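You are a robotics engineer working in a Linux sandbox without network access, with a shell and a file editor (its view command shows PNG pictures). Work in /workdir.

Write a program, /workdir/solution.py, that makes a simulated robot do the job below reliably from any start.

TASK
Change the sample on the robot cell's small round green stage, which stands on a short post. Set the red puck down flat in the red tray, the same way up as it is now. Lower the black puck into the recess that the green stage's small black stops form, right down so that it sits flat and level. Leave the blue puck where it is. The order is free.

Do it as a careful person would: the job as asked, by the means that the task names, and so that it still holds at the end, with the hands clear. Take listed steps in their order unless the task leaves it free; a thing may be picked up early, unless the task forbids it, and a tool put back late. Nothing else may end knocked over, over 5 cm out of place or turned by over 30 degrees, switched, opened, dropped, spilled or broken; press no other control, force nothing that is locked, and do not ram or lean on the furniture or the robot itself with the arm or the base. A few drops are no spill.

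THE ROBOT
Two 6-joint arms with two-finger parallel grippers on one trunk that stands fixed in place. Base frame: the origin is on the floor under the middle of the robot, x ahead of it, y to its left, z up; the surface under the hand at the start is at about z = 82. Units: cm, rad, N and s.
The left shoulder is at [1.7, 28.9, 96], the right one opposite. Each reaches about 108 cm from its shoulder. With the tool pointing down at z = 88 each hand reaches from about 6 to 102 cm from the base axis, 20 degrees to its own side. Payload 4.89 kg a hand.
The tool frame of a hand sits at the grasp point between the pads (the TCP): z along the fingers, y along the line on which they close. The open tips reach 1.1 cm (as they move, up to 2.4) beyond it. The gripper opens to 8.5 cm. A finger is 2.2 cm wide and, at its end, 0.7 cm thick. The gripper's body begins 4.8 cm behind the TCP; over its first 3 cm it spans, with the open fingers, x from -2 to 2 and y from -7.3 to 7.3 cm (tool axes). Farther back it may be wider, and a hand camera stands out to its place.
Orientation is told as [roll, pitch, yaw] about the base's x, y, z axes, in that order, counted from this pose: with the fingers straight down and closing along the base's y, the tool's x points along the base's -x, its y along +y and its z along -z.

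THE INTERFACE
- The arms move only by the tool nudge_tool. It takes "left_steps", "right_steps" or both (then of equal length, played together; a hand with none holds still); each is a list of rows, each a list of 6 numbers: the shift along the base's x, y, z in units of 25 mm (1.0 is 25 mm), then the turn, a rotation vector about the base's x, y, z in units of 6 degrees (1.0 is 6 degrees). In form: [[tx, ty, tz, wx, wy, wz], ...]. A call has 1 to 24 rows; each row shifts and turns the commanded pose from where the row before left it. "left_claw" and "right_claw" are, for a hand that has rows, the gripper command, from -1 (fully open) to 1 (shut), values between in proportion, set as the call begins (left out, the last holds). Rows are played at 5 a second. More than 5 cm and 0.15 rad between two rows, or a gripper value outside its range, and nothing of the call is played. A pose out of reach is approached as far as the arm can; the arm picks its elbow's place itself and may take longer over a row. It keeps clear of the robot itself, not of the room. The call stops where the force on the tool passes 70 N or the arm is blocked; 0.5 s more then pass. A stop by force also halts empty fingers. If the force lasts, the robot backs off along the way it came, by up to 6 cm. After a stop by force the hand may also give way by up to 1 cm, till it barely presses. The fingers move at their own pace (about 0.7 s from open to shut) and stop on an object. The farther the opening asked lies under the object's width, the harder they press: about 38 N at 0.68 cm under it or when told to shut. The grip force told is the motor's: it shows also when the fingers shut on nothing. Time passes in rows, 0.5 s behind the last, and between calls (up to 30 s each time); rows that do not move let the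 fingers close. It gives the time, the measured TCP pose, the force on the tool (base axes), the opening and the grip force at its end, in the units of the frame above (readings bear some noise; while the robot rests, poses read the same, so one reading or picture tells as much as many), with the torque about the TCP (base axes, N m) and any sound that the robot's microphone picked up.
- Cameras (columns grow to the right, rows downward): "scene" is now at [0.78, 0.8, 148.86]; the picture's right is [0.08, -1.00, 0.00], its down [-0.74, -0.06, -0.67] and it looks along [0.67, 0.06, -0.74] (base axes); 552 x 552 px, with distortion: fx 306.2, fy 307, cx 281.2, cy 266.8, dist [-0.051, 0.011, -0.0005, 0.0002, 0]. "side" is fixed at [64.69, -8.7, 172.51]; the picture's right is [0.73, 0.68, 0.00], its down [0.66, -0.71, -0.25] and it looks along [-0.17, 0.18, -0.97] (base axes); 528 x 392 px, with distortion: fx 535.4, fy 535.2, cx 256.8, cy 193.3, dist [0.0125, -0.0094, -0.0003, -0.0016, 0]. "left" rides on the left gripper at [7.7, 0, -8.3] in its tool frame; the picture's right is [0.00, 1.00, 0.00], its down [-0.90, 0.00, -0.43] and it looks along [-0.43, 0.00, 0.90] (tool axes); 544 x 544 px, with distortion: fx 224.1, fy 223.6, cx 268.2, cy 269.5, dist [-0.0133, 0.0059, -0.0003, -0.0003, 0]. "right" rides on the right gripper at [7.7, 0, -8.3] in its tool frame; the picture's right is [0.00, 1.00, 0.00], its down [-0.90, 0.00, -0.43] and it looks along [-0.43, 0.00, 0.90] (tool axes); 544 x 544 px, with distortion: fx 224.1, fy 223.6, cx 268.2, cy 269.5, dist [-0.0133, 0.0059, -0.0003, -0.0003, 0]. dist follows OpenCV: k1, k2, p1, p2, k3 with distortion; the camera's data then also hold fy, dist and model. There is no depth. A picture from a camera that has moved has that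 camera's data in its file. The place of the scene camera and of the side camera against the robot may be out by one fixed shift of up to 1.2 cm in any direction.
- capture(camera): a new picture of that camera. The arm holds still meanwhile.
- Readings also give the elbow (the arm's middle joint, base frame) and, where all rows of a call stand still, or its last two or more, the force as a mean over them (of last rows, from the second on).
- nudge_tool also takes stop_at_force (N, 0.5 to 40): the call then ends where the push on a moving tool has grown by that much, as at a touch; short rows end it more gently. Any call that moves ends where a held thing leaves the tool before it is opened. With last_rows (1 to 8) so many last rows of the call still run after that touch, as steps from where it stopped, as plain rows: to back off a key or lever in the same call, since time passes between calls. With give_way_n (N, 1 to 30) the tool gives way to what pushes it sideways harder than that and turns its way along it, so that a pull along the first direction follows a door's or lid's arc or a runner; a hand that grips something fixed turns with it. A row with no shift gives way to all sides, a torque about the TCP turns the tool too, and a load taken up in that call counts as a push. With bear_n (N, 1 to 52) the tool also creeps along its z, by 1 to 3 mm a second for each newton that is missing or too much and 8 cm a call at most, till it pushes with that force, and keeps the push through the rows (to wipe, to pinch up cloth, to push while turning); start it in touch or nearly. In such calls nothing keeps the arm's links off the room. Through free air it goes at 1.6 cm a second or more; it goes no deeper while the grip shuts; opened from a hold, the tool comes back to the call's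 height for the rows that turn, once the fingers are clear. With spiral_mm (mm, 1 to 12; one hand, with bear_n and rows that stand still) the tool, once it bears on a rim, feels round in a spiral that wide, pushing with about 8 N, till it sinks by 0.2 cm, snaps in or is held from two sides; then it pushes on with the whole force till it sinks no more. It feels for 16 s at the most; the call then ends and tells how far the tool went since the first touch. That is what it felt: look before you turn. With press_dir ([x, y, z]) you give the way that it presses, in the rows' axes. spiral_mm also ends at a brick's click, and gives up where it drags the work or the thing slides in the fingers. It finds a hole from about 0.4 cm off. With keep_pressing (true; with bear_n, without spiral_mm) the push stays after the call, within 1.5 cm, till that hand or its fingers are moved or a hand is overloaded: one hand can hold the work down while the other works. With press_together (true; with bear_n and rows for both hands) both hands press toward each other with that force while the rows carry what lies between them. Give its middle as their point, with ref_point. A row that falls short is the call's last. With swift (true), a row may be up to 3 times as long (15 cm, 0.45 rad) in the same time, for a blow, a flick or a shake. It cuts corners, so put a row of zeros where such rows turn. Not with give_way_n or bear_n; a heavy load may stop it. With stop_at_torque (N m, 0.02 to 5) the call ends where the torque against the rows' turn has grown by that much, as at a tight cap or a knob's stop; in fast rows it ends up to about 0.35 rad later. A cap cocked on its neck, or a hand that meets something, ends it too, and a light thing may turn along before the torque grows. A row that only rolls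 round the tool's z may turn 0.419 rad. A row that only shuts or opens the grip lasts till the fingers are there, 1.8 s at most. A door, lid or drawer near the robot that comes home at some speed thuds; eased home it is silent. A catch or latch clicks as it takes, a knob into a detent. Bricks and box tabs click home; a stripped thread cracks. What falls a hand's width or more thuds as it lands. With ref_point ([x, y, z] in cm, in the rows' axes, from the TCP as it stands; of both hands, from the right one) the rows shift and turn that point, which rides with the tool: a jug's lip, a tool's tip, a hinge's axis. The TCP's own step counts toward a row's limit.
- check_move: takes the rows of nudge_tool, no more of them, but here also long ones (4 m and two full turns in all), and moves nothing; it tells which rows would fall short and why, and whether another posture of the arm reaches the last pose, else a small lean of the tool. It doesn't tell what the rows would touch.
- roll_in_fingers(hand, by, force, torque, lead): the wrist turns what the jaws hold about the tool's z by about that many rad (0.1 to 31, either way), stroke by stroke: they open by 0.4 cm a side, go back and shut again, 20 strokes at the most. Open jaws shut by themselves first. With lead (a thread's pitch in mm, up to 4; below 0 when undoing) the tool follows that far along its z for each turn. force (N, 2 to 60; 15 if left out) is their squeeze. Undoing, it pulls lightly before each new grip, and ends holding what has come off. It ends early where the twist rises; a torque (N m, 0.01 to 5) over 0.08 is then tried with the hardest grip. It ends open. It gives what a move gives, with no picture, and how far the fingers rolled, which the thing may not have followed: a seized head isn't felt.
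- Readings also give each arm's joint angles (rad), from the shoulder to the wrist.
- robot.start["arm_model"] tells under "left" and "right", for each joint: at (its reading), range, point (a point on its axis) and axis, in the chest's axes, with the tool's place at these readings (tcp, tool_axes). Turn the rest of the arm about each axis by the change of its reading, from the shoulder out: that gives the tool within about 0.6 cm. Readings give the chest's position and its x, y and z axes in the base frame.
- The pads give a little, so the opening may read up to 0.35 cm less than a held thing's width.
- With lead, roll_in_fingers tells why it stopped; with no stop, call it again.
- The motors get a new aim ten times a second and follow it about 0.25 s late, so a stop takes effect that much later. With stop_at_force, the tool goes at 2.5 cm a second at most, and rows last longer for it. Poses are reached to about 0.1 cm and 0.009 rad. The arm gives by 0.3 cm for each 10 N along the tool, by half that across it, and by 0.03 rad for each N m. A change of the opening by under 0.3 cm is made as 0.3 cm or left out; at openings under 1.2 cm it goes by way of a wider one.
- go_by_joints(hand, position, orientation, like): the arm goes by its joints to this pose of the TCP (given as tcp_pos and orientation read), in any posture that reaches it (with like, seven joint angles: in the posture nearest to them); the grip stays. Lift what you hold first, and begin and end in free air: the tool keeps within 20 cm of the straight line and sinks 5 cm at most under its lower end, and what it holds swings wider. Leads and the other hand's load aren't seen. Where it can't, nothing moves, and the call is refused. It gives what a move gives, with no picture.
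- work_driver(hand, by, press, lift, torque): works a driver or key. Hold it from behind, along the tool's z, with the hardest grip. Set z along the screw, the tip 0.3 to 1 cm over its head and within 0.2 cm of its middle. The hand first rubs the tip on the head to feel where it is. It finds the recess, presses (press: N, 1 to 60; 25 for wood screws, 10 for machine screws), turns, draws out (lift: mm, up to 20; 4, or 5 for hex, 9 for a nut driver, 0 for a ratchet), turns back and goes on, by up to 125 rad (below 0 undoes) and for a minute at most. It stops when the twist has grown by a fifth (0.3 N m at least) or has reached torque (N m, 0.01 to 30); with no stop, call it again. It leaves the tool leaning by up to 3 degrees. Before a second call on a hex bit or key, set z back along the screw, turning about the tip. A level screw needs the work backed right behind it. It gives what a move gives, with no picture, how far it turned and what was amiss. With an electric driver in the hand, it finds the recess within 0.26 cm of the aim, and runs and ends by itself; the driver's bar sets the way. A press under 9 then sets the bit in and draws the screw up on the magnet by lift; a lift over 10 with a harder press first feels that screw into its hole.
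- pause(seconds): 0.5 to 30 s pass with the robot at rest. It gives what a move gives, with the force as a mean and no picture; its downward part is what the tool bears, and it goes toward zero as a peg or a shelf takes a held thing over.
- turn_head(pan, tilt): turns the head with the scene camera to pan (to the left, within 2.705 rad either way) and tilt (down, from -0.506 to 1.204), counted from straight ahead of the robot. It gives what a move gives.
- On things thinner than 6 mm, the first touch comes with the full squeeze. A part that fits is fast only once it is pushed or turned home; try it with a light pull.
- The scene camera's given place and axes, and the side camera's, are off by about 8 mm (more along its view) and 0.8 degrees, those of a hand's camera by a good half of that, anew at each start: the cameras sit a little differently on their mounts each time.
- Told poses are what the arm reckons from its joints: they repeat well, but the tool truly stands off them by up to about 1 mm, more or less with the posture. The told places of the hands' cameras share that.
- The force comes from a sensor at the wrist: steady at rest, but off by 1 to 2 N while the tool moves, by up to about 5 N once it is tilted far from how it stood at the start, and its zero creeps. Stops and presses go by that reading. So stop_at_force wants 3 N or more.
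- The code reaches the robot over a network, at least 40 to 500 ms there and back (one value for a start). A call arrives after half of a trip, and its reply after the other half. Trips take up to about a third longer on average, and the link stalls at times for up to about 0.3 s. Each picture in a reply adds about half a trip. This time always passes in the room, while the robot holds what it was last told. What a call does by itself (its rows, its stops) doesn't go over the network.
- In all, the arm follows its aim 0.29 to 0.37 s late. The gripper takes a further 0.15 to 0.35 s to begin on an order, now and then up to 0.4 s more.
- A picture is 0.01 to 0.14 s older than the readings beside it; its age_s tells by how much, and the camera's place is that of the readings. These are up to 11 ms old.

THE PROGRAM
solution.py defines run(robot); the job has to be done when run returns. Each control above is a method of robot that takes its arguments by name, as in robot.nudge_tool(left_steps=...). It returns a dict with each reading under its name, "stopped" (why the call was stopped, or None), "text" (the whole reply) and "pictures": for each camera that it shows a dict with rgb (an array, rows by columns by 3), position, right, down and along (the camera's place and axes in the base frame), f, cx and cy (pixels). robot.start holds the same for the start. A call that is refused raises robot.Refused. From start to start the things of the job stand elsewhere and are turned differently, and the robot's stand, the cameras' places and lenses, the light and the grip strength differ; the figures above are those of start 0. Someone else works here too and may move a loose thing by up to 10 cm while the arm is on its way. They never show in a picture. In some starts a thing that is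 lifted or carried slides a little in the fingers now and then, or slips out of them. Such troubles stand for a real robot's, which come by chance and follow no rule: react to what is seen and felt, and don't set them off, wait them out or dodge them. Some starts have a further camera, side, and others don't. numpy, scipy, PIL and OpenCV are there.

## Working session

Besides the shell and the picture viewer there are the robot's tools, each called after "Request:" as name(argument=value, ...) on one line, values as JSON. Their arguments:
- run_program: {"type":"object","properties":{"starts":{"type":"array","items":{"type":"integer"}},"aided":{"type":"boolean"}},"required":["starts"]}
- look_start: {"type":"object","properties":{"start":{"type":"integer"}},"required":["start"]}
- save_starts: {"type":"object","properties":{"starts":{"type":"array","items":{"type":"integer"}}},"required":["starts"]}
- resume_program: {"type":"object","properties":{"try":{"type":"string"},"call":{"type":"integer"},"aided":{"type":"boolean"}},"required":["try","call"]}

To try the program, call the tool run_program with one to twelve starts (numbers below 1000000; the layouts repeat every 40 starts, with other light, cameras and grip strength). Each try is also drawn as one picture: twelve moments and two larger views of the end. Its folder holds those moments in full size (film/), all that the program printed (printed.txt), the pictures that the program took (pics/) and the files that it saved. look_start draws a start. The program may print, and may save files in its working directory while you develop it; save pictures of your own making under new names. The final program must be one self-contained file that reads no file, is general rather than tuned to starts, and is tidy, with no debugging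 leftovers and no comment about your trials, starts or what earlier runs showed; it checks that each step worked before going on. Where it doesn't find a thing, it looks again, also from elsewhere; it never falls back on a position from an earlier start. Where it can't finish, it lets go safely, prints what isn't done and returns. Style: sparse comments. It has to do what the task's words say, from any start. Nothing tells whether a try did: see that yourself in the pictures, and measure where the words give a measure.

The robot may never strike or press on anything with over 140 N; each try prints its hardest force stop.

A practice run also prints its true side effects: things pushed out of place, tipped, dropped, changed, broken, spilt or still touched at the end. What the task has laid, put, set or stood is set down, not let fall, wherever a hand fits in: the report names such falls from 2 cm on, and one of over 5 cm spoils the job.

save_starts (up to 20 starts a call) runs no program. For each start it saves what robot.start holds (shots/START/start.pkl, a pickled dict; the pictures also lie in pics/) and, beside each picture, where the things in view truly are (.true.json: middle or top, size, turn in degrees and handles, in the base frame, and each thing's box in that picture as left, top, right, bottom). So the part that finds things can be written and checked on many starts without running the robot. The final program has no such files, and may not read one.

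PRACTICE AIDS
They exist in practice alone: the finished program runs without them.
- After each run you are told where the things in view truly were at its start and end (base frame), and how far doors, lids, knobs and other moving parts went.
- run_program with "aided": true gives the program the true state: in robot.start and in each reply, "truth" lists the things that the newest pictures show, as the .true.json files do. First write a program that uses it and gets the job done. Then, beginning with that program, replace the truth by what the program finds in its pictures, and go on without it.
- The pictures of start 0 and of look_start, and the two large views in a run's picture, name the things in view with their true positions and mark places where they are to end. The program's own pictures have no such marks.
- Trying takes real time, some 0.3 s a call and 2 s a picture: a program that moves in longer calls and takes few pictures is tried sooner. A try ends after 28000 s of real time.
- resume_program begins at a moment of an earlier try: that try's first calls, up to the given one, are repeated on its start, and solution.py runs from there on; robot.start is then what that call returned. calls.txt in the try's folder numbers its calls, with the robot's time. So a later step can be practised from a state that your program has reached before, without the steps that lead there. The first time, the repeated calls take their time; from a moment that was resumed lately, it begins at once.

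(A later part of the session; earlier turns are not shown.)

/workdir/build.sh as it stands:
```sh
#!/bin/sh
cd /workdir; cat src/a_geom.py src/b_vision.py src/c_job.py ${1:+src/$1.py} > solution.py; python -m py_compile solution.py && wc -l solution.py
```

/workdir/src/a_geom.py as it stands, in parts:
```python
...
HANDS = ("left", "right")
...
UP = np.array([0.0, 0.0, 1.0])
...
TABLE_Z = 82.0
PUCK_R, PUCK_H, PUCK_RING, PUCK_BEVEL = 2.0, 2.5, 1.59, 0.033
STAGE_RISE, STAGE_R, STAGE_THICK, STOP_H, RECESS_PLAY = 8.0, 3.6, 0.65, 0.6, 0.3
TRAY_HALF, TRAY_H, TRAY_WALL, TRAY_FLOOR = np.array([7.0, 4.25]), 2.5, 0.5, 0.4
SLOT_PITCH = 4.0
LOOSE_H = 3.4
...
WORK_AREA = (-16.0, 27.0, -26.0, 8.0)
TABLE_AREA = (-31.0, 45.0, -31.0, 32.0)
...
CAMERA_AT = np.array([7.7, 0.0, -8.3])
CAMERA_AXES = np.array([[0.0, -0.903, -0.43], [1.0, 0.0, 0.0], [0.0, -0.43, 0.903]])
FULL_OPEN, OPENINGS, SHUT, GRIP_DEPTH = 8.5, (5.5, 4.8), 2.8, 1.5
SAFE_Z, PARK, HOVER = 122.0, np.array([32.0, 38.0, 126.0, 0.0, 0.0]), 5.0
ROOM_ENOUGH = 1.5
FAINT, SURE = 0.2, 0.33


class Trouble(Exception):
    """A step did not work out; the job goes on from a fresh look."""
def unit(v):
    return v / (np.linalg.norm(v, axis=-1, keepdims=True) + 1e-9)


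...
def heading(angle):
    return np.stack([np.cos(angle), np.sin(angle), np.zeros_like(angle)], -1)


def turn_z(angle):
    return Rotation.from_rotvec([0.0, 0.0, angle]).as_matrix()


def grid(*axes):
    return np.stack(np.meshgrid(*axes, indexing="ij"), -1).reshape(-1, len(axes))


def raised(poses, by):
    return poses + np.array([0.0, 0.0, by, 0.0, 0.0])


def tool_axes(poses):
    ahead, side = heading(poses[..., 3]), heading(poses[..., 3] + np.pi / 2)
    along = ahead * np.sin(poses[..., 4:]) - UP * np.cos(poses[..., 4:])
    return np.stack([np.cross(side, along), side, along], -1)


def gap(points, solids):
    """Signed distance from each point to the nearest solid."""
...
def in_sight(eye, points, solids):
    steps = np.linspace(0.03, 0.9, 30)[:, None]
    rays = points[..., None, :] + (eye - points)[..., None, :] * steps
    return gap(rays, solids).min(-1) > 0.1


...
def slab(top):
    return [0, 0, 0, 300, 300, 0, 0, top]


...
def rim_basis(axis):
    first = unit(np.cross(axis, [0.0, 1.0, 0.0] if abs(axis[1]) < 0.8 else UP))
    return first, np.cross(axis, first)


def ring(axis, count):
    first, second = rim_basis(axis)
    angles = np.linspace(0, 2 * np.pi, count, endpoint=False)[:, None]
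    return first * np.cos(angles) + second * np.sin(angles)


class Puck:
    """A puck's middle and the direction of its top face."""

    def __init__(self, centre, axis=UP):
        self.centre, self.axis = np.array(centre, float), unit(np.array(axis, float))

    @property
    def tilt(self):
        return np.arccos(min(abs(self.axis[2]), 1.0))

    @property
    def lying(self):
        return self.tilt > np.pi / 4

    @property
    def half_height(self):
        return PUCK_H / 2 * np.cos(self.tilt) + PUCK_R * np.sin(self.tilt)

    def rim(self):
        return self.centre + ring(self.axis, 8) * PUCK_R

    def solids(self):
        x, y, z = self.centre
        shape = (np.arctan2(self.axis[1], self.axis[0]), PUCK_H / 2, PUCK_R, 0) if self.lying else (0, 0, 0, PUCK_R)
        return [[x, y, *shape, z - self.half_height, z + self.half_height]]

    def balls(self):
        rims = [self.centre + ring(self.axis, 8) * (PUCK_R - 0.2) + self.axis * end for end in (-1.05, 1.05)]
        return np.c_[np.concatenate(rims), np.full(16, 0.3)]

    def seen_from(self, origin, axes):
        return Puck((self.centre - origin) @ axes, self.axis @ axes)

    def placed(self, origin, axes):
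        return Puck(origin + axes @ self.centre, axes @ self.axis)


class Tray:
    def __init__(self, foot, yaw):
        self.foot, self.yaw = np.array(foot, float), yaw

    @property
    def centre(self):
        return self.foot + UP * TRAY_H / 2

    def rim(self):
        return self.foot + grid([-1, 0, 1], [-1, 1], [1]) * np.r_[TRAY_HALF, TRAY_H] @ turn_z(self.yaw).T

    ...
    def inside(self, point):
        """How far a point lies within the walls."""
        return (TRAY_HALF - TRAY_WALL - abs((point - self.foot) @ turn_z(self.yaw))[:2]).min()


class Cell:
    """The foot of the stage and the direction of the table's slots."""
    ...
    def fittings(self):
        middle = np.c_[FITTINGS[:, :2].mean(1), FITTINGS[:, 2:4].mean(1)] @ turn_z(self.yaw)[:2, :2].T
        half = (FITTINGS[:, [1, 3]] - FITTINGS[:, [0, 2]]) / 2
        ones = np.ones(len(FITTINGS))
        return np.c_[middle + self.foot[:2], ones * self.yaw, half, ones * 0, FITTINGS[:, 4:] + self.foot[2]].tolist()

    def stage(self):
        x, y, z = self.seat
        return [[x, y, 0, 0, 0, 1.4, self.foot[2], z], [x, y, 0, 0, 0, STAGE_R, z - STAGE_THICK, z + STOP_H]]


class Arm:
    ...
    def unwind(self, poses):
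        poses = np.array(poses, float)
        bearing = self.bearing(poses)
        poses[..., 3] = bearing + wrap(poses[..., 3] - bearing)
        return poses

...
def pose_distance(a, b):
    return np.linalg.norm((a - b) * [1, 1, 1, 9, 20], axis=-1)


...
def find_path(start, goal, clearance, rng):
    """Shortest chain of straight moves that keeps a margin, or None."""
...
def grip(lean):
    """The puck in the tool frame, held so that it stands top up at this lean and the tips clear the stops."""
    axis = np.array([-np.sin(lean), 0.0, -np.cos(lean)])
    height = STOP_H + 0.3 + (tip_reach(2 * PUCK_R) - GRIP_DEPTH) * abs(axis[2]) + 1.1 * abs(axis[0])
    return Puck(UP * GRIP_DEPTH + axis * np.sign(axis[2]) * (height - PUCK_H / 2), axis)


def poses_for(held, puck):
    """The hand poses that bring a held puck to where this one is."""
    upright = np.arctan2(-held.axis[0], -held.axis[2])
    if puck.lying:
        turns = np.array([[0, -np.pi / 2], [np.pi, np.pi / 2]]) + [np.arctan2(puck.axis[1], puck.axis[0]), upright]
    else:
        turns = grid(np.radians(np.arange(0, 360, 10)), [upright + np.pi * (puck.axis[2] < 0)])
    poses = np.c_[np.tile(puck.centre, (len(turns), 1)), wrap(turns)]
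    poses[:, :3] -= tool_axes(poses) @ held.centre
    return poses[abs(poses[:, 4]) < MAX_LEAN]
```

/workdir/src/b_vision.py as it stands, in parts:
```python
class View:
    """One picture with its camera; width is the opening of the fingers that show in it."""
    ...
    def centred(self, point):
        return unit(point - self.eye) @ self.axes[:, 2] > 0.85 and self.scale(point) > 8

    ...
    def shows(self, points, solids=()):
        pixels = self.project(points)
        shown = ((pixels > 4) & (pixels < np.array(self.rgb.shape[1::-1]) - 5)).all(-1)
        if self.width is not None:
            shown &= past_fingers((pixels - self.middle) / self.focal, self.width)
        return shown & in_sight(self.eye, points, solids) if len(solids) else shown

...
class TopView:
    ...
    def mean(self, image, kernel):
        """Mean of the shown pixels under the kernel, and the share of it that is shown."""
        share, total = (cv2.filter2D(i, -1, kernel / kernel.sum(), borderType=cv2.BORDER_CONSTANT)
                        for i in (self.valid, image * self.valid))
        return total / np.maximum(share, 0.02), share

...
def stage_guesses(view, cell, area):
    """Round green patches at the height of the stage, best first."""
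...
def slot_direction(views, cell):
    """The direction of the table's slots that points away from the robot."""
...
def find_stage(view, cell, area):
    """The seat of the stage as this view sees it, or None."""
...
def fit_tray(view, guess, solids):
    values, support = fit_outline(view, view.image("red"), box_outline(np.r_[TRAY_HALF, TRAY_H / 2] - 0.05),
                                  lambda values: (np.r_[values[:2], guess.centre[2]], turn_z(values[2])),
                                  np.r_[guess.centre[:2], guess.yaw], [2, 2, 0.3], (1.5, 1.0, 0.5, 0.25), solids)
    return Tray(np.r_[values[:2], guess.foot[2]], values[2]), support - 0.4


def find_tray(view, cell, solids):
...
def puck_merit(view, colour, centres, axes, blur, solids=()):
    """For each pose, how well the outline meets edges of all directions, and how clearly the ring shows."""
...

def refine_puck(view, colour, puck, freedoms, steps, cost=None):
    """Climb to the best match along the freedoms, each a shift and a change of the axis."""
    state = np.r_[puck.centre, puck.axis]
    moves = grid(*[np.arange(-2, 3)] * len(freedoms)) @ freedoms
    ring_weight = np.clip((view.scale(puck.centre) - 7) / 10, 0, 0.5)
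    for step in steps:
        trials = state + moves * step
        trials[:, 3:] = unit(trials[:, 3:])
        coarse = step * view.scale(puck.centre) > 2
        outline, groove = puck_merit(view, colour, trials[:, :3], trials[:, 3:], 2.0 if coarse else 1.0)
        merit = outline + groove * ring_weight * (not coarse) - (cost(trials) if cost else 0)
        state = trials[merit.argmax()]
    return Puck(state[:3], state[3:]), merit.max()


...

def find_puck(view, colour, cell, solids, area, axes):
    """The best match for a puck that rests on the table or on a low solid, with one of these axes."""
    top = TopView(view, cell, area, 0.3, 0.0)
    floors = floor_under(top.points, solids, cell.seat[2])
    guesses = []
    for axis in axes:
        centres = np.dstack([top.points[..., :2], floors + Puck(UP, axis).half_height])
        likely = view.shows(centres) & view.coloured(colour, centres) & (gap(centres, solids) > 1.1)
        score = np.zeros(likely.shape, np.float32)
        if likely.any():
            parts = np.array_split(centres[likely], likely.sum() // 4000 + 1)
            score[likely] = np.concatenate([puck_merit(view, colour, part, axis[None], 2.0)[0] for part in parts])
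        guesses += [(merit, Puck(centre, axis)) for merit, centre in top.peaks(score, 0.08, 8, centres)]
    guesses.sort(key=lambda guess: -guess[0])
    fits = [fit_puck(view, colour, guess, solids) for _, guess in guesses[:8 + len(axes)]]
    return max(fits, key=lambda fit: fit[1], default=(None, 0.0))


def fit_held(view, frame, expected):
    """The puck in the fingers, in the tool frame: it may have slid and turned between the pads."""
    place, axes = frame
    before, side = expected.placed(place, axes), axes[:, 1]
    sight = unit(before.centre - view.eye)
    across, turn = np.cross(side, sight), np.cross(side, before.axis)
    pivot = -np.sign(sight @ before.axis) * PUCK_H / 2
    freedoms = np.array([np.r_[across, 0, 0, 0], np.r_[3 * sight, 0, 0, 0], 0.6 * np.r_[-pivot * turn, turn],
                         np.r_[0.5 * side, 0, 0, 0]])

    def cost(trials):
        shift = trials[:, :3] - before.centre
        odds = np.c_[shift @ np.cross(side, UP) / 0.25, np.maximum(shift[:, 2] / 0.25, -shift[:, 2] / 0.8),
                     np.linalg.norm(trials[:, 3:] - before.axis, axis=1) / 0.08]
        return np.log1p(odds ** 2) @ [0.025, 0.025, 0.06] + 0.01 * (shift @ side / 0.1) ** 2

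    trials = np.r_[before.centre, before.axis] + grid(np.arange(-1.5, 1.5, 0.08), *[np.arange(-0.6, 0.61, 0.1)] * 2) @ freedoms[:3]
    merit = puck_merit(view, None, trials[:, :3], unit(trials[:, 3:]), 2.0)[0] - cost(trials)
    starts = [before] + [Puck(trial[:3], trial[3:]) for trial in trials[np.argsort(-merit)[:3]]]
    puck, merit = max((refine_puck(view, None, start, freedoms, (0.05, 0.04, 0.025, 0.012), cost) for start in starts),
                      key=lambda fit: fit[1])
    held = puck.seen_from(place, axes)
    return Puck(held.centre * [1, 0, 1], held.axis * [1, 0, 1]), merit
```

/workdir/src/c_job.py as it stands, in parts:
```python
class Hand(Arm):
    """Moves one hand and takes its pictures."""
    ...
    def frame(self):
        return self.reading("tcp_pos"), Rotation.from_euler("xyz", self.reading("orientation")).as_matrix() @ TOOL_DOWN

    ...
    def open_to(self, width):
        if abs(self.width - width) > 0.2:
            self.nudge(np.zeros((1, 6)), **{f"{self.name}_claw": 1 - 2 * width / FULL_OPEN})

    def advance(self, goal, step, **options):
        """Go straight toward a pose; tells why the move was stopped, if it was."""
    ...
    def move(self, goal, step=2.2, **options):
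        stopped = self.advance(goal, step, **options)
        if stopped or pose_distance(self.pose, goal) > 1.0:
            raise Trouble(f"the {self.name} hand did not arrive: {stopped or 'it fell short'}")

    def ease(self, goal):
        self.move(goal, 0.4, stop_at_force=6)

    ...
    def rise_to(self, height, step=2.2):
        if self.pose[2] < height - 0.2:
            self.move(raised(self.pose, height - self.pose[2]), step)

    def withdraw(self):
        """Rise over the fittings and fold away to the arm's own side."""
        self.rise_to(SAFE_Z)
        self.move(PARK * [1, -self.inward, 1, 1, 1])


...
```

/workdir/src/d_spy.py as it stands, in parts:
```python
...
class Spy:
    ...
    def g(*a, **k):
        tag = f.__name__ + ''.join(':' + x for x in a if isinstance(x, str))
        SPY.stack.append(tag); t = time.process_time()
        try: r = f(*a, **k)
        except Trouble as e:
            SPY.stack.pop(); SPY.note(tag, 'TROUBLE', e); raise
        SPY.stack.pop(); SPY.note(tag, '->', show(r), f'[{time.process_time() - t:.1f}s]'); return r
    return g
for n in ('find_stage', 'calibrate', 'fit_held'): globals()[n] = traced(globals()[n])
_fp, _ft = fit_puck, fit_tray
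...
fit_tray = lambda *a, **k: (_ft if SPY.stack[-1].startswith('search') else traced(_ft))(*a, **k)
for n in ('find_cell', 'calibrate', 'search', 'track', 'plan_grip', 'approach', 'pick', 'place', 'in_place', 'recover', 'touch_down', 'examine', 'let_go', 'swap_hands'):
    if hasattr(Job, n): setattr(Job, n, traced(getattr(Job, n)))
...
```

View /workdir/v/a.png

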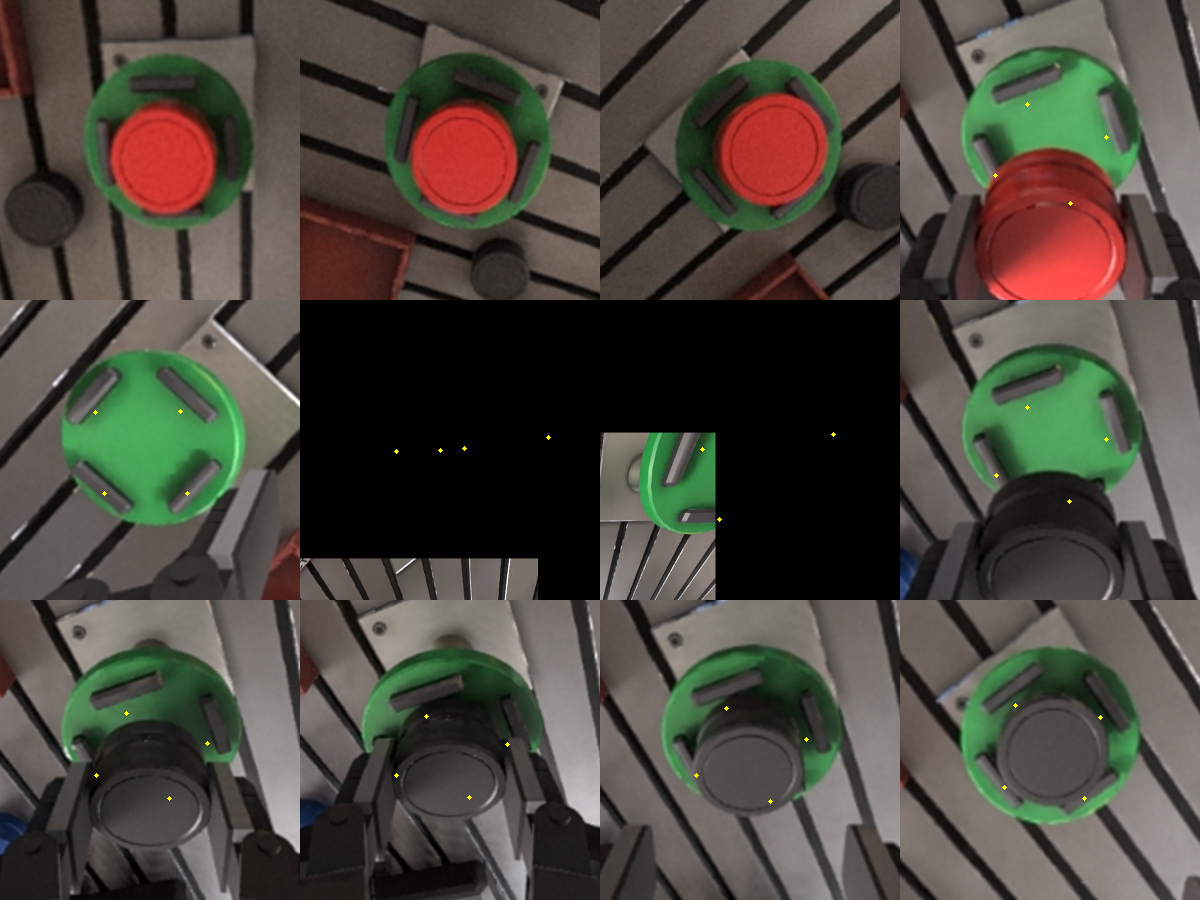

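```bash
cd /workdir && python - <<'E'
import re
p='src/a_geom.py'; s=open(p).read()
s=s.replace("""        return [[x, y, 0, 0, 0, 1.4, self.foot[2], z], [x, y, 0, 0, 0, STAGE_R, z - STAGE_THICK, z + STOP_H]]
""","""        stops = [[*(self.seat + heading(way) * (PUCK_R + RECESS_PLAY + STOP_HALF[0]))[:2], way, *STOP_HALF, 0, z, z + STOP_H]
                 for way in self.yaw + np.arange(4) * np.pi / 2]
        return stops + [[x, y, 0, 0, 0, POST_R, self.foot[2], z], [x, y, 0, 0, 0, STAGE_R, z - STAGE_THICK, z]]
""")
s=s.replace("""STAGE_RISE, STAGE_R, STAGE_THICK, STOP_H, RECESS_PLAY = 8.0, 3.6, 0.65, 0.6, 0.3
""","""STAGE_RISE, STAGE_R, STAGE_THICK, POST_R = 8.0, 3.6, 0.65, 1.4
STOP_HALF, STOP_H, RECESS_PLAY = (0.25, 1.2), 0.6, 0.3
""")
s=s.replace("""    if puck.lying:
        turns = np.array([[0, -np.pi / 2], [np.pi, np.pi / 2]]) + [np.arctan2(puck.axis[1], puck.axis[0]), upright]
""","""    if puck.tilt > 0.25:
        polar = np.arccos(puck.axis[2])
        turns = np.array([[0, -polar], [np.pi, polar]]) + [np.arctan2(puck.axis[1], puck.axis[0]), upright]
""")
open(p,'w').write(s)

p='src/b_vision.py'; s=open(p).read()
a=s.index('def refine_puck'); b=s.index('def find_puck')
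s=s[:a]+'''def refine_puck(views, colour, puck, freedoms, steps, cost=None):
    """Climb to the best match along the freedoms, each a shift and a change of the axis."""
    state, span = np.r_[puck.centre, puck.axis], 2 if len(freedoms) < 5 else 1
    moves = grid(*[np.arange(-span, span + 1)] * len(freedoms)) @ freedoms
    for step in steps:
        trials = state + moves * step
        trials[:, 3:] = unit(trials[:, 3:])
        merit = -cost(trials) if cost else 0.0
        for view in views:
            scale = view.scale(puck.centre)
            coarse = step * scale > 2
            outline, groove = puck_merit(view, colour, trials[:, :3], trials[:, 3:], 2.0 if coarse else 1.0)
            merit += (outline + groove * np.clip((scale - 7) / 10, 0, 0.5) * (not coarse)) / len(views)
        state = trials[merit.argmax()]
    return Puck(state[:3], state[3:]), merit.max()


def puck_match(view, colour, puck, solids):
    body = puck.centre + np.concatenate([ring(unit(view.eye - puck.centre), 12) * r for r in (0.6, 1.2)])
    coloured = view.coloured(colour, body).mean() > 0.6
    return puck_merit(view, colour, puck.centre[None], puck.axis[None], 1.0, solids)[0][0] * coloured


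def fit_puck(view, colour, guess, solids):
    """Refine a guess at a resting puck, and tell how well it matches."""
    freedoms = list(np.eye(6)[:2]) + [np.r_[0, 0, 0, 0.5 * np.cross(UP, guess.axis)]] * int(guess.tilt > 0.25)
    puck, _ = refine_puck([view], colour, guess, np.array(freedoms), (0.2, 0.12, 0.08, 0.05, 0.025))
    return puck, puck_match(view, colour, puck, solids)


def measure_puck(views, colour, guesses, solids):
    """A puck's place and tilt, freely in space, from several views."""
    steps = np.repeat([0.4, 0.22, 0.12, 0.06, 0.03], 3)
    fits = []
    for guess in guesses:
        freedoms = np.r_[np.eye(6)[:3], np.c_[np.zeros((2, 3)), 0.6 * np.array(rim_basis(guess.axis))]]
        fits += [refine_puck(views, colour, guess, freedoms, steps[first:]) for first in (0, 6)]
    puck, _ = max(fits, key=lambda fit: fit[1])
    return puck, np.mean([puck_match(view, colour, puck, solids) for view in views])


def top_end(views, puck):
    return 1


'''+s[b:]
s=s.replace("refine_puck(view, None, start","refine_puck([view], None, start")
open(p,'w').write(s)

p='src/c_job.py'; s=open(p).read()
a=s.index('    def withdraw(self):')
s=s[:a]+'''    @property
    def rest(self):
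        return PARK * [1, -self.inward, 1, 1, 1]


def displaced(before, after):
    if after is None or np.linalg.norm(after.centre - before.centre) > 0.5:
        return True
    return isinstance(after, Tray) and abs(np.sin(after.yaw - before.yaw)) > 0.07


class Job:
    def __init__(self, robot):
        self.robot, self.rng = robot, np.random.default_rng(0)
        self.hand, self.spare = (Hand(robot, name) for name in HANDS)
        self.cell, self.things = None, {}
        self.carried = self.held = None
        self.exit_height = 0.0
        self.set_down, self.astray = set(), set()

    def solids(self, but=None):
        loose = [solid for name, thing in self.things.items() if name != but for solid in thing.solids()]
        return self.cell.fittings() + self.cell.stage() + loose

    def screens(self, but):
        return self.solids(but) + (self.held.placed(*self.hand.frame).solids() if self.held else [])

    def clearance(self, poses):
        """For free moves, which also stay above whatever may be on the table or the stage unseen."""
        unseen = [slab(TABLE_Z + LOOSE_H)] + Puck(self.cell.seat + UP * (STOP_H + PUCK_H / 2)).solids()
        return self.hand.clearance(poses, self.hand.width, self.solids() + unseen, self.held)

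    def travel(self, goal):
        if pose_distance(self.hand.pose, goal) < 0.3:
            return
        path = find_path(self.hand.pose, goal, self.clearance, self.rng)
        if path is None:
            raise Trouble("there is no free way for the hand")
        for pose in path:
            self.hand.move(pose)

    def look(self, target, distance, earlier, slant=0.0):
        """A view of the target at about this slant, if possible with the hand turned otherwise than earlier."""
        count, draw = 800, self.rng.uniform
        poses = np.c_[np.zeros((count, 3)), self.hand.bearing(target) + draw(-2, 2, count), draw(-0.4, 0.6, count)]
        axes = tool_axes(poses)
        rays = np.einsum("nij,nj->ni", axes @ CAMERA_AXES, unit(draw([-0.2, -0.45, 1], [0.2, -0.05, 1], (count, 3))))
        stretch = 1 + draw(0, 1, count) ** 3
        eyes = target - rays * distance * stretch[:, None]
        poses[:, :3] = eyes - axes @ CAMERA_AT
        free = self.clearance(poses) > 2
        if not free.any():
            raise Trouble("there is no room to look")
        hidden = 1 - in_sight(eyes[:, None], target + ring(UP, 6) * PUCK_R + UP * PUCK_R, self.solids()).mean(1)
        cost = 0.015 * pose_distance(poses, self.hand.pose) + 3 * stretch + 3 * hidden
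        cost += (1.25 + 10 * slant) * (np.arccos(-rays[:, 2]) - slant) ** 2
        cost += sum(np.exp(-((poses[:, 3] - pose[3]) / 0.9) ** 2) for pose in earlier) * (1 + 2 * slant)
        earlier.append(poses[free][cost[free].argmin()])
        self.travel(earlier[-1])
        return self.hand.view()

    def find_cell(self):
        """Find the stage from high up, first where the fixed cameras suggest it."""
        room, area = Cell([0, 0, TABLE_Z], 0.0), (40, 115, -65, 65)
        views = [View(picture) for name, picture in self.robot.start["pictures"].items() if name not in HANDS]
        guesses = sorted((guess for view in views for guess in stage_guesses(view, room, area)), key=lambda g: -g[0])
        lookouts = [(np.clip(np.arctan2(spot[1], spot[0]), -0.2, 0.4), 50) for _, spot in guesses[:1]]
        self.spare.rise_to(SAFE_Z)
        self.spare.move(self.spare.rest)
        self.hand.rise_to(SAFE_Z)
        for bearing, reach in lookouts + [(0.05, 54), (0.35, 52), (-0.2, 56), (0.1, 44)]:
            self.hand.move(np.r_[heading(np.array(bearing))[:2] * reach, SAFE_Z, bearing, 0.35])
            view = self.hand.view()
            seat = find_stage(view, room, area)
            if seat is not None:
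                self.cell = Cell(np.r_[seat[:2], TABLE_Z], 0.0)
                self.cell.yaw = slot_direction(views + [view], self.cell)
                return
        raise Trouble("the green stage was not found")

    def calibrate(self):
        """Measure the stage and the mount of the hand's camera together."""
        sightings, earlier = [], []
        for distance in (30, 22, 17, 16, 19, 25, 17, 21):
            view = self.look(self.cell.seat, distance, earlier)
            seat = find_stage(view, self.cell, (-11, 11, -11, 11))
            sightings += [] if seat is None else [(view, seat)]
            if len(sightings) < 4:
                continue
            seat, mount, scatter = calibrate(sightings)
            if scatter < 2:
                views = [view.mount(mount) for view, _ in sightings]
                self.hand.mount, self.hand.calibrated = mount, True
                self.cell.foot = seat - UP * STAGE_RISE
                self.cell.yaw = slot_direction(views, self.cell)
                for view in reversed(views):
                    self.discover(view)
                return
        raise Trouble("the views of the stage do not agree")

    def search(self, view, name):
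        if name == "tray":
            return find_tray(view, self.cell, self.screens(name))
        area, axes = (TABLE_AREA, tumbled_axes()) if name in self.astray else (WORK_AREA, [UP])
        return find_puck(view, name, self.cell, self.screens(name), area, axes)

    def discover(self, view):
        for name in ("tray", "red", "blue", "black"):
            if name not in {*self.things, *self.astray, self.carried}:
                seen, merit = self.search(view, name)
                if merit > SURE:
                    self.things[name] = seen

    def examine(self, colour, guess):
        """Measure a puck from several sides; it is forgotten if they do not bear the guess out."""
        astray, earlier = colour in self.astray, []
        self.things[colour] = guess
        try:
            views = [self.look(guess.centre, 15, earlier, 0.5) for _ in range(2 + astray)]
        finally:
            del self.things[colour]
        guesses = [guess] + [Puck(guess.centre, axis) for axis in tumbled_axes() if astray]
        puck, merit = measure_puck(views, colour, guesses, self.solids())
        if merit > CONFIRMED:
            self.things[colour] = Puck(puck.centre, puck.axis * (top_end(views, puck) if astray else 1))

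    def locate(self, name):
        """Look over the table until the thing is found; tells whether it was."""
        spots = np.array([[9, -15, 0], [-5, -13, 0], [0, -2, 4], [16, -19, 0], [13, -4, 0], [5, -21, 0]])
        if name in self.astray:
            spots = np.r_[spots[2::-1], spots[3:], grid([0, -20, 22], [-2, -22, 18], [0])]
        earlier = []
        for spot in self.cell.foot + spots @ turn_z(self.cell.yaw).T:
            if name in self.things:
                break
            with suppress(Trouble):
                seen, merit = self.search(self.look(spot, 23, earlier, 0.2), name)
                if merit > SURE and name not in self.astray:
                    self.things[name] = seen
                elif merit > FAINT and name != "tray":
                    self.examine(name, seen)
        return name in self.things

    def need(self, name):
        if not self.locate(name):
            self.astray |= {name} - {"tray"}
            raise Trouble(f"the {'red tray' if name == 'tray' else name + ' puck'} was not found")
        return self.things[name]

    def anything_moved(self, view):
        """Check the loose things against a view, and look for those that are not where they were."""
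        before = dict(self.things)
        for name, known in before.items():
            screens = self.screens(name)
            if view.shows(known.rim(), screens).mean() < 0.7 or view.scale(known.centre) < 7:
                continue
            seen, merit = fit_tray(view, known, screens) if name == "tray" else fit_puck(view, name, known, screens)
            if merit < FAINT or displaced(known, seen):
                del self.things[name]
            elif view.centred(seen.centre):
                self.things[name] = seen
        self.discover(view)
        for name in before:
            self.locate(name)
        return any(displaced(known, self.things.get(name)) for name, known in before.items())

    def free_spots(self, colour, axes):
        """Pucks at open places on the table, near the stage."""
        points = self.cell.points((-12, 17, -12, 13), SLOT_PITCH, 0.3)
        room = np.minimum(gap(points, self.solids(colour)), 7)
        best = np.argsort(0.1 * np.linalg.norm(points - self.cell.foot, axis=1) - room)[:6]
        return [Puck(np.r_[points[k, :2], TABLE_Z + Puck(UP, axis).half_height], axis) for k in best for axis in axes]

    def destinations(self, colour):
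        """Where a puck may go: its own place, else a spot on the table from which it can be taken anew."""
        if colour == "black":
            own = [Puck(self.cell.seat + UP * PUCK_H / 2)]
        else:
            tray = self.need("tray")
            own = [Puck(tray.foot + heading(tray.yaw) * along + UP * (TRAY_FLOOR + PUCK_H / 2)) for along in (0, -3.5, 3.5)]
        sideways = heading(self.cell.yaw + np.arange(4) * np.pi / 2)
        return [own] + [self.free_spots(colour, axes) for axes in ([UP], sideways, [-UP])]

    def best_pose(self, hand, held, pucks, colour):
        """How good, with what opening and in what pose the hand can bring its load to one of these pucks."""
        solids = self.solids(colour) + [slab(TABLE_Z)]
        # The grip itself keeps the tips off the floor and the stops.
        beside = [solid for solid in solids if solid[7] > pucks[0].centre[2] - 0.4]
        best = -9.0, None, None
        for rank, puck in enumerate(pucks):
            poses = hand.unwind(poses_for(held, puck))
            if not len(poses) or gap(puck.rim(), beside).min() < -0.5:
                continue
            for narrowing, width in enumerate(OPENINGS):
                toll = 0.4 * narrowing + 0.3 * (rank > 0)
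                if best[0] < ROOM_ENOUGH - 0.2 - toll:
                    lifted = np.concatenate([raised(poses, by) for by in (0, HOVER / 2, HOVER)])
                    gaps = hand.clearance(lifted, width, solids, None, beside).reshape(3, -1).min(0)
                    merit = np.minimum(gaps, ROOM_ENOUGH) - toll / 2
                    merit -= 0.04 * (abs(poses[:, 3] - hand.bearing(poses)) + 2 * abs(poses[:, 3] - hand.pose[3]))
                    best = max(best, (merit.max(), width, poses[merit.argmax()]), key=lambda option: option[0])
        return best

    def plan_grip(self, hand, colour, goals):
        puck, best = self.things[colour], (-9.0, None, None, None)
        for lean in sorted(np.radians(np.arange(-180, 180, 5)), key=lambda lean: abs(np.sin(lean))):
            held, toll = grip(lean), 0.3 * abs(np.sin(lean)) + 1.5 * max(abs(np.sin(lean)) - 0.42, 0)
            if best[0] < ROOM_ENOUGH - 0.1 - toll and any(len(poses_for(held, goal)) for goal in goals):
                merit, width, pose = self.best_pose(hand, held, [puck], colour)
                if merit - toll > max(best[0], CRAMPED):
                    merit = min(merit, self.best_pose(hand, held, goals, colour)[0]) - toll
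                    best = max(best, (merit, width, pose, held), key=lambda option: option[0])
        return best

    def choose_grip(self, colour):
        """The hand, opening, pose and grip for taking a puck; detours and a change of hands have a price."""
        destinations = self.destinations(colour)[:3]
        self.need(colour)
        self.locate("blue")
        best, choice = CRAMPED, None
        for detour, goals in enumerate(destinations):
            for change, hand in enumerate((self.hand, self.spare)):
                toll = 0.5 * detour + 0.5 * change
                if best < 0.3 - 0.2 * detour:
                    merit, *plan = self.plan_grip(hand, colour, goals)
                    if merit - toll > best:
                        best, choice = merit - toll, (hand, *plan)
        if choice is None:
            raise Trouble(f"no hand can get at the {colour} puck")
        return choice

    def swap_hands(self):
        self.travel(self.hand.rest)
        self.hand, self.spare = self.spare, self.hand
        if not self.hand.calibrated:
            self.calibrate()

    def approach(self, colour):
        """Hover over a puck, ready to take it; gives the pose and the grip for that."""
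        for _ in range(6):
            hand, width, pose, held = self.choose_grip(colour)
            if hand is not self.hand:
                self.swap_hands()
            planned = self.things[colour].centre
            hand.open_to(width)
            self.travel(raised(pose, HOVER))
            if not self.anything_moved(hand.view()):
                pose[:3] += self.things[colour].centre - planned
                self.travel(raised(pose, HOVER))
                return pose, held
        raise Trouble(f"the {colour} puck does not stay put")

    def pick(self, colour):
        pose, held = self.approach(colour)
        self.exit_height = pose[2] + HOVER
        del self.things[colour]
        self.set_down.discard(colour)
        self.hand.ease(pose)
        self.hand.open_to(SHUT)
        if not self.hand.gripping:
            raise Trouble(f"the fingers missed the {colour} puck")
        self.carried, self.held = colour, held
        self.back_out()

    def inspect_load(self):
        if not self.hand.gripping:
            raise Trouble(f"the {self.carried} puck has left the fingers")
        view = self.hand.view()
        held, merit = fit_held(view, self.hand.frame, self.held)
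        if merit > FAINT:
            self.held = held
        return view

    def aim(self, goals):
        """The opening and the pose for setting the load down."""
        merit, width, pose = self.best_pose(self.hand, self.held, goals, self.carried)
        if merit < CRAMPED:
            raise Trouble(f"there is no room to set the {self.carried} puck down")
        return width, pose

    def carry(self):
        """Hover over the best destination that the grip allows, and give that destination."""
        for _ in range(6):
            options = self.destinations(self.carried)
            goals = next((g for g in options if self.best_pose(self.hand, self.held, g, self.carried)[0] > -0.4), options[0])
            self.travel(raised(self.aim(goals)[1], HOVER))
            if not self.anything_moved(self.inspect_load()):
                return goals
        raise Trouble("the things on the table do not stay put")

    def touch_down(self, goals):
        """Lower the load until it is borne; tells whether that was at the height of the goal."""
        self.hand.ease(raised(self.aim(goals)[1], 1.3))
        self.inspect_load()
        _, pose = self.aim(goals)
        self.hand.ease(raised(pose, 1.0))
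        if self.hand.advance(raised(pose, -0.6), 0.15, stop_at_force=4) is None:
            raise Trouble(f"the {self.carried} puck met no ground")
        self.inspect_load()
        return self.hand.pose[2] - self.aim(goals)[1][2] < STOP_H / 2

    def place(self):
        colour, goals = self.carried, self.carry()
        width, pose = self.aim(goals)
        self.travel(raised(pose, HOVER))
        self.exit_height = pose[2] + HOVER
        # A puck that stays perched is let go all the same: it is then examined and taken afresh.
        if not self.touch_down(goals):
            self.touch_down(goals)
        centre = self.held.placed(*self.hand.frame).centre
        axis = max((goal.axis for goal in goals), key=(self.hand.frame[1] @ self.held.axis).dot)
        self.hand.open_to(width)
        self.things[colour] = Puck(np.r_[centre[:2], goals[0].centre[2]], axis)
        self.carried = self.held = None
        self.set_down.add(colour)
        self.back_out()

    def back_out(self):
        self.hand.rise_to(self.exit_height, 1.0)
        self.exit_height = 0.0

    def in_place(self, colour):
        if colour not in self.set_down:
            return False
        self.examine(colour, self.need(colour))
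        self.anything_moved(self.hand.view())
        puck = self.need(colour)
        if colour == "red":
            room, floor = self.need("tray").inside(puck.centre) - PUCK_R + 0.3, TABLE_Z + TRAY_FLOOR
        else:
            room, floor = RECESS_PLAY - abs((puck.centre - self.cell.seat) @ turn_z(self.cell.yaw))[:2].max(), self.cell.seat[2]
        return room > 0 and puck.axis[2] > np.cos(0.1) and puck.centre[2] - PUCK_H / 2 - floor < 0.4

    def recover(self):
        self.hand.state = self.robot.pause(seconds=1.0)
        if self.carried and not self.hand.gripping:
            self.astray.add(self.carried)
            self.carried = self.held = None
        with suppress(Trouble):
            if not self.carried:
                self.hand.open_to(max(self.hand.width, OPENINGS[-1]))
            self.back_out()

    def let_go(self):
        """Set the load down on whatever lies below."""
        pose = self.hand.pose
        self.exit_height = pose[2]
        with suppress(Trouble):
            self.hand.advance(raised(pose, TABLE_Z - pose[2]), 0.3, stop_at_force=4)
            self.hand.open_to(OPENINGS[-1])
        self.recover()

    def bring(self, colour):
        """Work on one puck until it is seen in its place; tells whether it is."""
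        for _ in range(ATTEMPTS):
            try:
                if self.cell is None:
                    self.find_cell()
                if not self.hand.calibrated:
                    self.calibrate()
                if not self.carried:
                    if self.in_place(colour):
                        return True
                    self.pick(colour)
                self.place()
            except Trouble as trouble:
                print(f"Starting over with the {colour} puck: {trouble}.")
                self.recover()
        if self.carried:
            self.let_go()
        return False

    def withdraw(self):
        if self.cell is not None:
            with suppress(Trouble):
                self.travel(self.hand.rest)


def run(robot):
    job = Job(robot)
    # The second round makes sure that both pucks have stayed in place.
    done = {colour: job.bring(colour) for colour in ("red", "black") * 2}
    job.withdraw()
    for colour, place in (("red", "in the red tray"), ("black", "in the recess of the stage")):
        print(f"The {colour} puck sits flat {place}." if done[colour] else f"Not done: the {colour} puck is not {place}.")
'''
open(p,'w').write(s)
p='src/a_geom.py'; s=open(p).read()
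s=s.replace("ROOM_ENOUGH = 1.5\nFAINT, SURE = 0.2, 0.33\n","CRAMPED, ROOM_ENOUGH = -1.4, 1.5\nFAINT, CONFIRMED, SURE = 0.2, 0.27, 0.33\nATTEMPTS = 8\n")
s=s.replace('''class Puck:
''','''def tumbled_axes():
    """Ways in which a fallen puck may rest: flat, propped up on something or on its side."""
    propped = unit(heading(np.radians(np.arange(0, 360, 45))) + 1.2 * UP)
    return np.r_[[UP], propped, heading(np.radians(np.arange(0, 180, 20)))]


class Puck:
''')
open(p,'w').write(s)
p='src/d_spy.py'; s=open(p).read()
s=s.replace("('find_stage', 'calibrate', 'fit_held')","('calibrate', 'fit_held', 'measure_puck', 'top_end')").replace("'track',","'anything_moved', 'carry',").replace("'examine', ","")
open(p,'w').write(s)
E
./build.sh d_spy
```

```text
1307 solution.py
```

Request:
run_program(starts=[6,16,17,18], aided=true)

```text
start 6: the program ran to its end; ended at 158 s after 83 calls; force stops 0; side effects: none; picture: runs/009_start6/film.png
truly, at the start (base frame, cm): round workpiece middle [73.7, -8.5, 91.2], turned -5.0 degrees; reject tray top [66.7, -22.9, 82.4], turned 85.0 degrees; round workpiece middle [76.2, -16.3, 83.2], turned -24.0 degrees; first cell pick-up nest top [73.7, -8.5, 90.0], turned -5.0 degrees; reject tray middle [66.7, -22.9, 83.2], turned 85.0 degrees; first cell motors button middle [38.1, 9.0, 76.5], slid to -0.0 (shut 0.0, open 0.4); first cell teach button middle [37.7, 3.5, 76.5], slid to -0.0 (shut 0.0, open 0.4); first cell emergency stop middle [33.0, -4.4, 78.8], slid to 0.0 (shut 0.0, open 1.0); first cell master button middle [39.3, -4.9, 76.5], slid to -0.0 (shut 0.0, open 0.4); first cell home button middle [30.1, 9.7, 76.5], slid to -0.0 (shut 0.0, open 0.4); first cell start button middle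 [29.7, 4.2, 76.5], slid to -0.0 (shut 0.0, open 0.4); first cell jog plus button middle [30.6, 15.1, 76.5], slid to -0.0 (shut 0.0, open 0.4)
truly, at the end (base frame, cm): round workpiece middle [66.6, -22.9, 83.6], turned -55.0 degrees; reject tray top [66.7, -22.9, 82.4], turned 85.0 degrees; round workpiece middle [73.6, -8.3, 91.2], turned -19.0 degrees; first cell pick-up nest top [73.7, -8.5, 90.0], turned -5.0 degrees
truly, parts that move: first cell motors button slides from 0 (shut) to 4 (open) mm: -0 at the start, -0 to -0 on the way, -0 at the end; first cell teach button slides from 0 (shut) to 4 (open) mm: -0 at the start, -0 to -0 on the way, -0 at the end; first cell emergency stop slides from 0 (shut) to 10 (open) mm: 0 at the start, 0 to 0 on the way, 0 at the end; first cell master button slides from 0 (shut) to 4 (open) mm: -0 at the start, -0 to -0 on the way, -0 at the end; first cell home button slides from 0 (shut) to 4 (open) mm: -0 at the start, -0 to -0 on the way, -0 at the end; first cell start button slides from 0 (shut) to 4 (open) mm: -0 at the start, -0 to -0 on the way, -0 at the end; first cell jog plus button slides from 0 (shut) to 4 (open) mm: -0 at the start, -0 to -0 on the way, -0 at the end; first robot wrist turns from -100 (shut) to 30 (open) degrees: 0 at the start, 0 to 0 on the way, 0 at the end
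solution.py:927: RuntimeWarning: invalid value encountered in arccos
  cost += (1.25 + 10 * slant) * (np.arccos(-rays[:, 2]) - slant) ** 2
The red puck sits flat in the red tray.
The black puck sits flat in the recess of the stage.

start 16: the program ran to its end; ended at 545 s after 324 calls; force stops 0; side effects: none; picture: runs/009_start16/film.png
truly, at the start (base frame, cm): round workpiece middle [73.5, 9.8, 91.2], turned 6.0 degrees; reject tray top [69.2, -5.6, 82.4], turned 96.0 degrees; round workpiece middle [81.9, 1.0, 83.2], turned 98.0 degrees; first cell pick-up nest top [73.5, 9.8, 90.0], turned 6.0 degrees; reject tray middle [69.2, -5.6, 83.2], turned 96.0 degrees; first robot wrist middle [82.5, 32.5, 143.0], turned to 0.0 degrees (shut -100.0, open 30.0); first cell motors button middle [35.3, 20.5, 76.5], slid to -0.0 (shut 0.0, open 0.4); first cell teach button middle [35.9, 15.0, 76.5], slid to -0.0 (shut 0.0, open 0.4); first cell master button middle [39.0, 7.0, 76.5], slid to -0.0 (shut 0.0, open 0.4); first cell emergency stop middle [32.8, 6.4, 78.8], slid to 0.0 (shut 0.0, open 1.0)
truly, at the end (base frame, cm): round workpiece middle [69.3, -5.5, 83.6], turned -48.0 degrees; reject tray top [69.2, -5.6, 82.4], turned 96.0 degrees; round workpiece middle [73.5, 9.8, 91.2], turned 97.0 degrees; first cell pick-up nest top [73.5, 9.8, 90.0], turned 6.0 degrees
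truly, parts that move: first robot wrist turns from -100 (shut) to 30 (open) degrees: 0 at the start, 0 to 0 on the way, 0 at the end; first cell motors button slides from 0 (shut) to 4 (open) mm: -0 at the start, -0 to -0 on the way, -0 at the end; first cell teach button slides from 0 (shut) to 4 (open) mm: -0 at the start, -0 to -0 on the way, -0 at the end; first cell master button slides from 0 (shut) to 4 (open) mm: -0 at the start, -0 to -0 on the way, -0 at the end; first cell emergency stop slides from 0 (shut) to 10 (open) mm: 0 at the start, 0 to 0 on the way, 0 at the end; first robot turret turns from -70 (shut) to 70 (open) degrees: 0 at the start, 0 to 0 on the way, 0 at the end; first robot cell hand turntable turns from 0 (shut) to 360 (open) degrees: 0 at the start, 0 to 0 on the way, 0 at the end; first cell home button slides from 0 (shut) to 4 (open) mm: -0 at the start, -0 to -0 on the way, -0 at the end
solution.py:927: RuntimeWarning: invalid value encountered in arccos
  cost += (1.25 + 10 * slant) * (np.arccos(-rays[:, 2]) - slant) ** 2
The red puck sits flat in the red tray.
The black puck sits flat in the recess of the stage.

start 17: the program ran to its end; ended at 189 s after 88 calls; force stops 0; side effects: cell1 piece tipped; picture: runs/009_start17/film.png
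truly, at the start (base frame, cm): round workpiece middle [69.6, -10.1, 91.2], turned -5.0 degrees; reject tray top [62.5, -24.5, 82.4], turned 85.0 degrees; round workpiece middle [73.5, -18.6, 83.2], turned 109.0 degrees; first cell pick-up nest top [69.6, -10.1, 90.0], turned -5.0 degrees; reject tray middle [62.5, -24.5, 83.2], turned 85.0 degrees; first robot wrist middle [82.5, 10.5, 143.0], turned to 0.0 degrees (shut -100.0, open 30.0)
truly, at the end (base frame, cm): round workpiece middle [64.3, -23.5, 84.4], turned -106.0 degrees; reject tray top [62.6, -24.5, 82.4], turned 85.0 degrees; round workpiece middle [69.5, -10.1, 91.2], turned 112.0 degrees; first cell pick-up nest top [69.6, -10.1, 90.0], turned -5.0 degrees
truly, parts that move: first robot wrist turns from -100 (shut) to 30 (open) degrees: 0 at the start, 0 to 0 on the way, 0 at the end; first robot turret turns from -70 (shut) to 70 (open) degrees: 0 at the start, 0 to 0 on the way, 0 at the end; first cell master button slides from 0 (shut) to 4 (open) mm: -0 at the start, -0 to -0 on the way, -0 at the end; first cell teach button slides from 0 (shut) to 4 (open) mm: -0 at the start, -0 to -0 on the way, -0 at the end; first cell motors button slides from 0 (shut) to 4 (open) mm: -0 at the start, -0 to -0 on the way, -0 at the end; first cell emergency stop slides from 0 (shut) to 10 (open) mm: 0 at the start, 0 to 0 on the way, 0 at the end; first cell start button slides from 0 (shut) to 4 (open) mm: -0 at the start, -0 to -0 on the way, -0 at the end; first cell home button slides from 0 (shut) to 4 (open) mm: -0 at the start, -0 to -0 on the way, -0 at the end
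solution.py:927: RuntimeWarning: invalid value encountered in arccos
  cost += (1.25 + 10 * slant) * (np.arccos(-rays[:, 2]) - slant) ** 2
Starting over with the red puck: the left hand did not arrive: stopped in row 9 (left hand): the held thing left the tool; the commanded pose is now the measured one.
Starting over with the red puck: no hand can get at the red puck.
Starting over with the red puck: no hand can get at the red puck.
Starting over with the red puck: no hand can get at the red puck.
Starting over with the red puck: no hand can get at the red puck.
Starting over with the red puck: no hand can get at the red puck.
Starting over with the red puck: no hand can get at the red puck.
Starting over with the red puck: no hand can get at the red puck.
Starting over with the red puck: no hand can get at the red puck.
Starting over with the red puck: no hand can get at the red puck.
Starting over with the red puck: no hand can get at the red puck.
Starting over with the red puck: no hand can get at the red puck.
Starting over with the red puck: no hand can get at the red puck.
Starting over with the red puck: no hand can get at the red puck.
Starting over with the red puck: no hand can get at the red puck.
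Starting over with the red puck: no hand can get at the red puck.
Not done: the red puck is not in the red tray.
The black puck sits flat in the recess of the stage.

start 18: the program ran to its end; ended at 989 s after 410 calls; force stops 0; side effects: cell1 piece tipped; reject tray was pushed out of place; picture: runs/009_start18/film.png
truly, at the start (base frame, cm): round workpiece middle [76.3, -1.9, 91.2], turned 3.0 degrees; reject tray top [71.3, -17.1, 82.4], turned 93.0 degrees; round workpiece middle [84.9, -11.1, 83.2], turned -59.0 degrees; first cell pick-up nest top [76.3, -1.9, 90.0], turned 3.0 degrees; first cell motors button middle [38.6, 10.5, 76.5], slid to -0.0 (shut 0.0, open 0.4); first cell teach button middle [38.9, 5.0, 76.5], slid to -0.0 (shut 0.0, open 0.4); first cell master button middle [41.7, -3.1, 76.5], slid to -0.0 (shut 0.0, open 0.4); first cell emergency stop middle [35.4, -3.5, 78.8], slid to 0.0 (shut 0.0, open 1.0); first robot wrist middle [86.2, 20.4, 143.0], turned to 0.0 degrees (shut -100.0, open 30.0); first cell jog plus button middle [30.3, 15.5, 76.5], slid to -0.0 (shut 0.0, open 0.4); first cell home button middle [30.6, 10.0, 76.5], slid to -0.0 (shut 0.0, open 0.4); reject tray middle [71.3, -17.1, 83.2], turned 93.0 degrees; first cell jog minus button middle [30.0, 20.5, 76.5], slid to -0.0 (shut 0.0, open 0.4)
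truly, at the end (base frame, cm): round workpiece middle [73.6, -13.8, 84.3], turned -1.0 degrees; reject tray top [78.0, -11.4, 83.8], turned -127.0 degrees; round workpiece middle [85.1, -11.0, 83.2], turned -59.0 degrees; first cell pick-up nest top [76.3, -1.9, 90.0], turned 3.0 degrees
truly, parts that move: first cell motors button slides from 0 (shut) to 4 (open) mm: -0 at the start, -0 to -0 on the way, -0 at the end; first cell teach button slides from 0 (shut) to 4 (open) mm: -0 at the start, -0 to -0 on the way, -0 at the end; first cell master button slides from 0 (shut) to 4 (open) mm: -0 at the start, -0 to -0 on the way, -0 at the end; first cell emergency stop slides from 0 (shut) to 10 (open) mm: 0 at the start, 0 to 0 on the way, 0 at the end; first robot wrist turns from -100 (shut) to 30 (open) degrees: 0 at the start, 0 to 0 on the way, 0 at the end; first cell jog plus button slides from 0 (shut) to 4 (open) mm: -0 at the start, -0 to -0 on the way, -0 at the end; first cell home button slides from 0 (shut) to 4 (open) mm: -0 at the start, -0 to -0 on the way, -0 at the end; first cell jog minus button slides from 0 (shut) to 4 (open) mm: -0 at the start, -0 to -0 on the way, -0 at the end
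13 (left hand): the force on the tool changed by as much as was asked; the commanded pose now lies on the row's line, as far along as the tool got.
Starting over with the red puck: the left hand did not arrive: stopped in row 13 (left hand): the force on the tool changed by as much as was asked; the commanded pose now lies on the row's line, as far along as the tool got.
Starting over with the red puck: the red puck has left the fingers.
Starting over with the red puck: the red tray was not found.
Starting over with the red puck: the red tray was not found.
Starting over with the red puck: the left hand did not arrive: stopped in row 13 (left hand): the force on the tool changed by as much as was asked; the commanded pose now lies on the row's line, as far along as the tool got.
Starting over with the black puck: the black puck was not found.
Starting over with the black puck: no hand can get at the black puck.
Starting over with the black puck: no hand can get at the black puck.
Starting over with the black puck: no hand can get at the black puck.
Starting over with the black puck: no hand can get at the black puck.
Starting over with the black puck: no hand can get at the black puck.
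Starting over with the black puck: no hand can get at the black puck.
Starting over with the black puck: no hand can get at the black puck.
Starting over with the red puck: the red tray was not found.
Starting over with the red puck: the red tray was not found.
Starting over with the red puck: the red tray was not found.
Starting over with the red puck: the red tray was not found.
Starting over with the red puck: the red tray was not found.
Starting over with the red puck: the red tray was not found.
Starting over with the red puck: the red tray was not found.
Starting over with the red puck: the red tray was not found.
Starting over with the black puck: no hand can get at the black puck.
Starting over with the black puck: no hand can get at the black puck.
Starting over with the black puck: no hand can get at the black puck.
Starting over with the black puck: no hand can get at the black puck.
Starting over with the black puck: no hand can get at the black puck.
Starting over with the black puck: no hand can get at the black puck.
Starting over with the black puck: no hand can get at the black puck.
Starting over with the black puck: no hand can get at the black puck.
Not done: the red puck is not in the red tray.
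Not done: the black puck is not in the recess of the stage.
```

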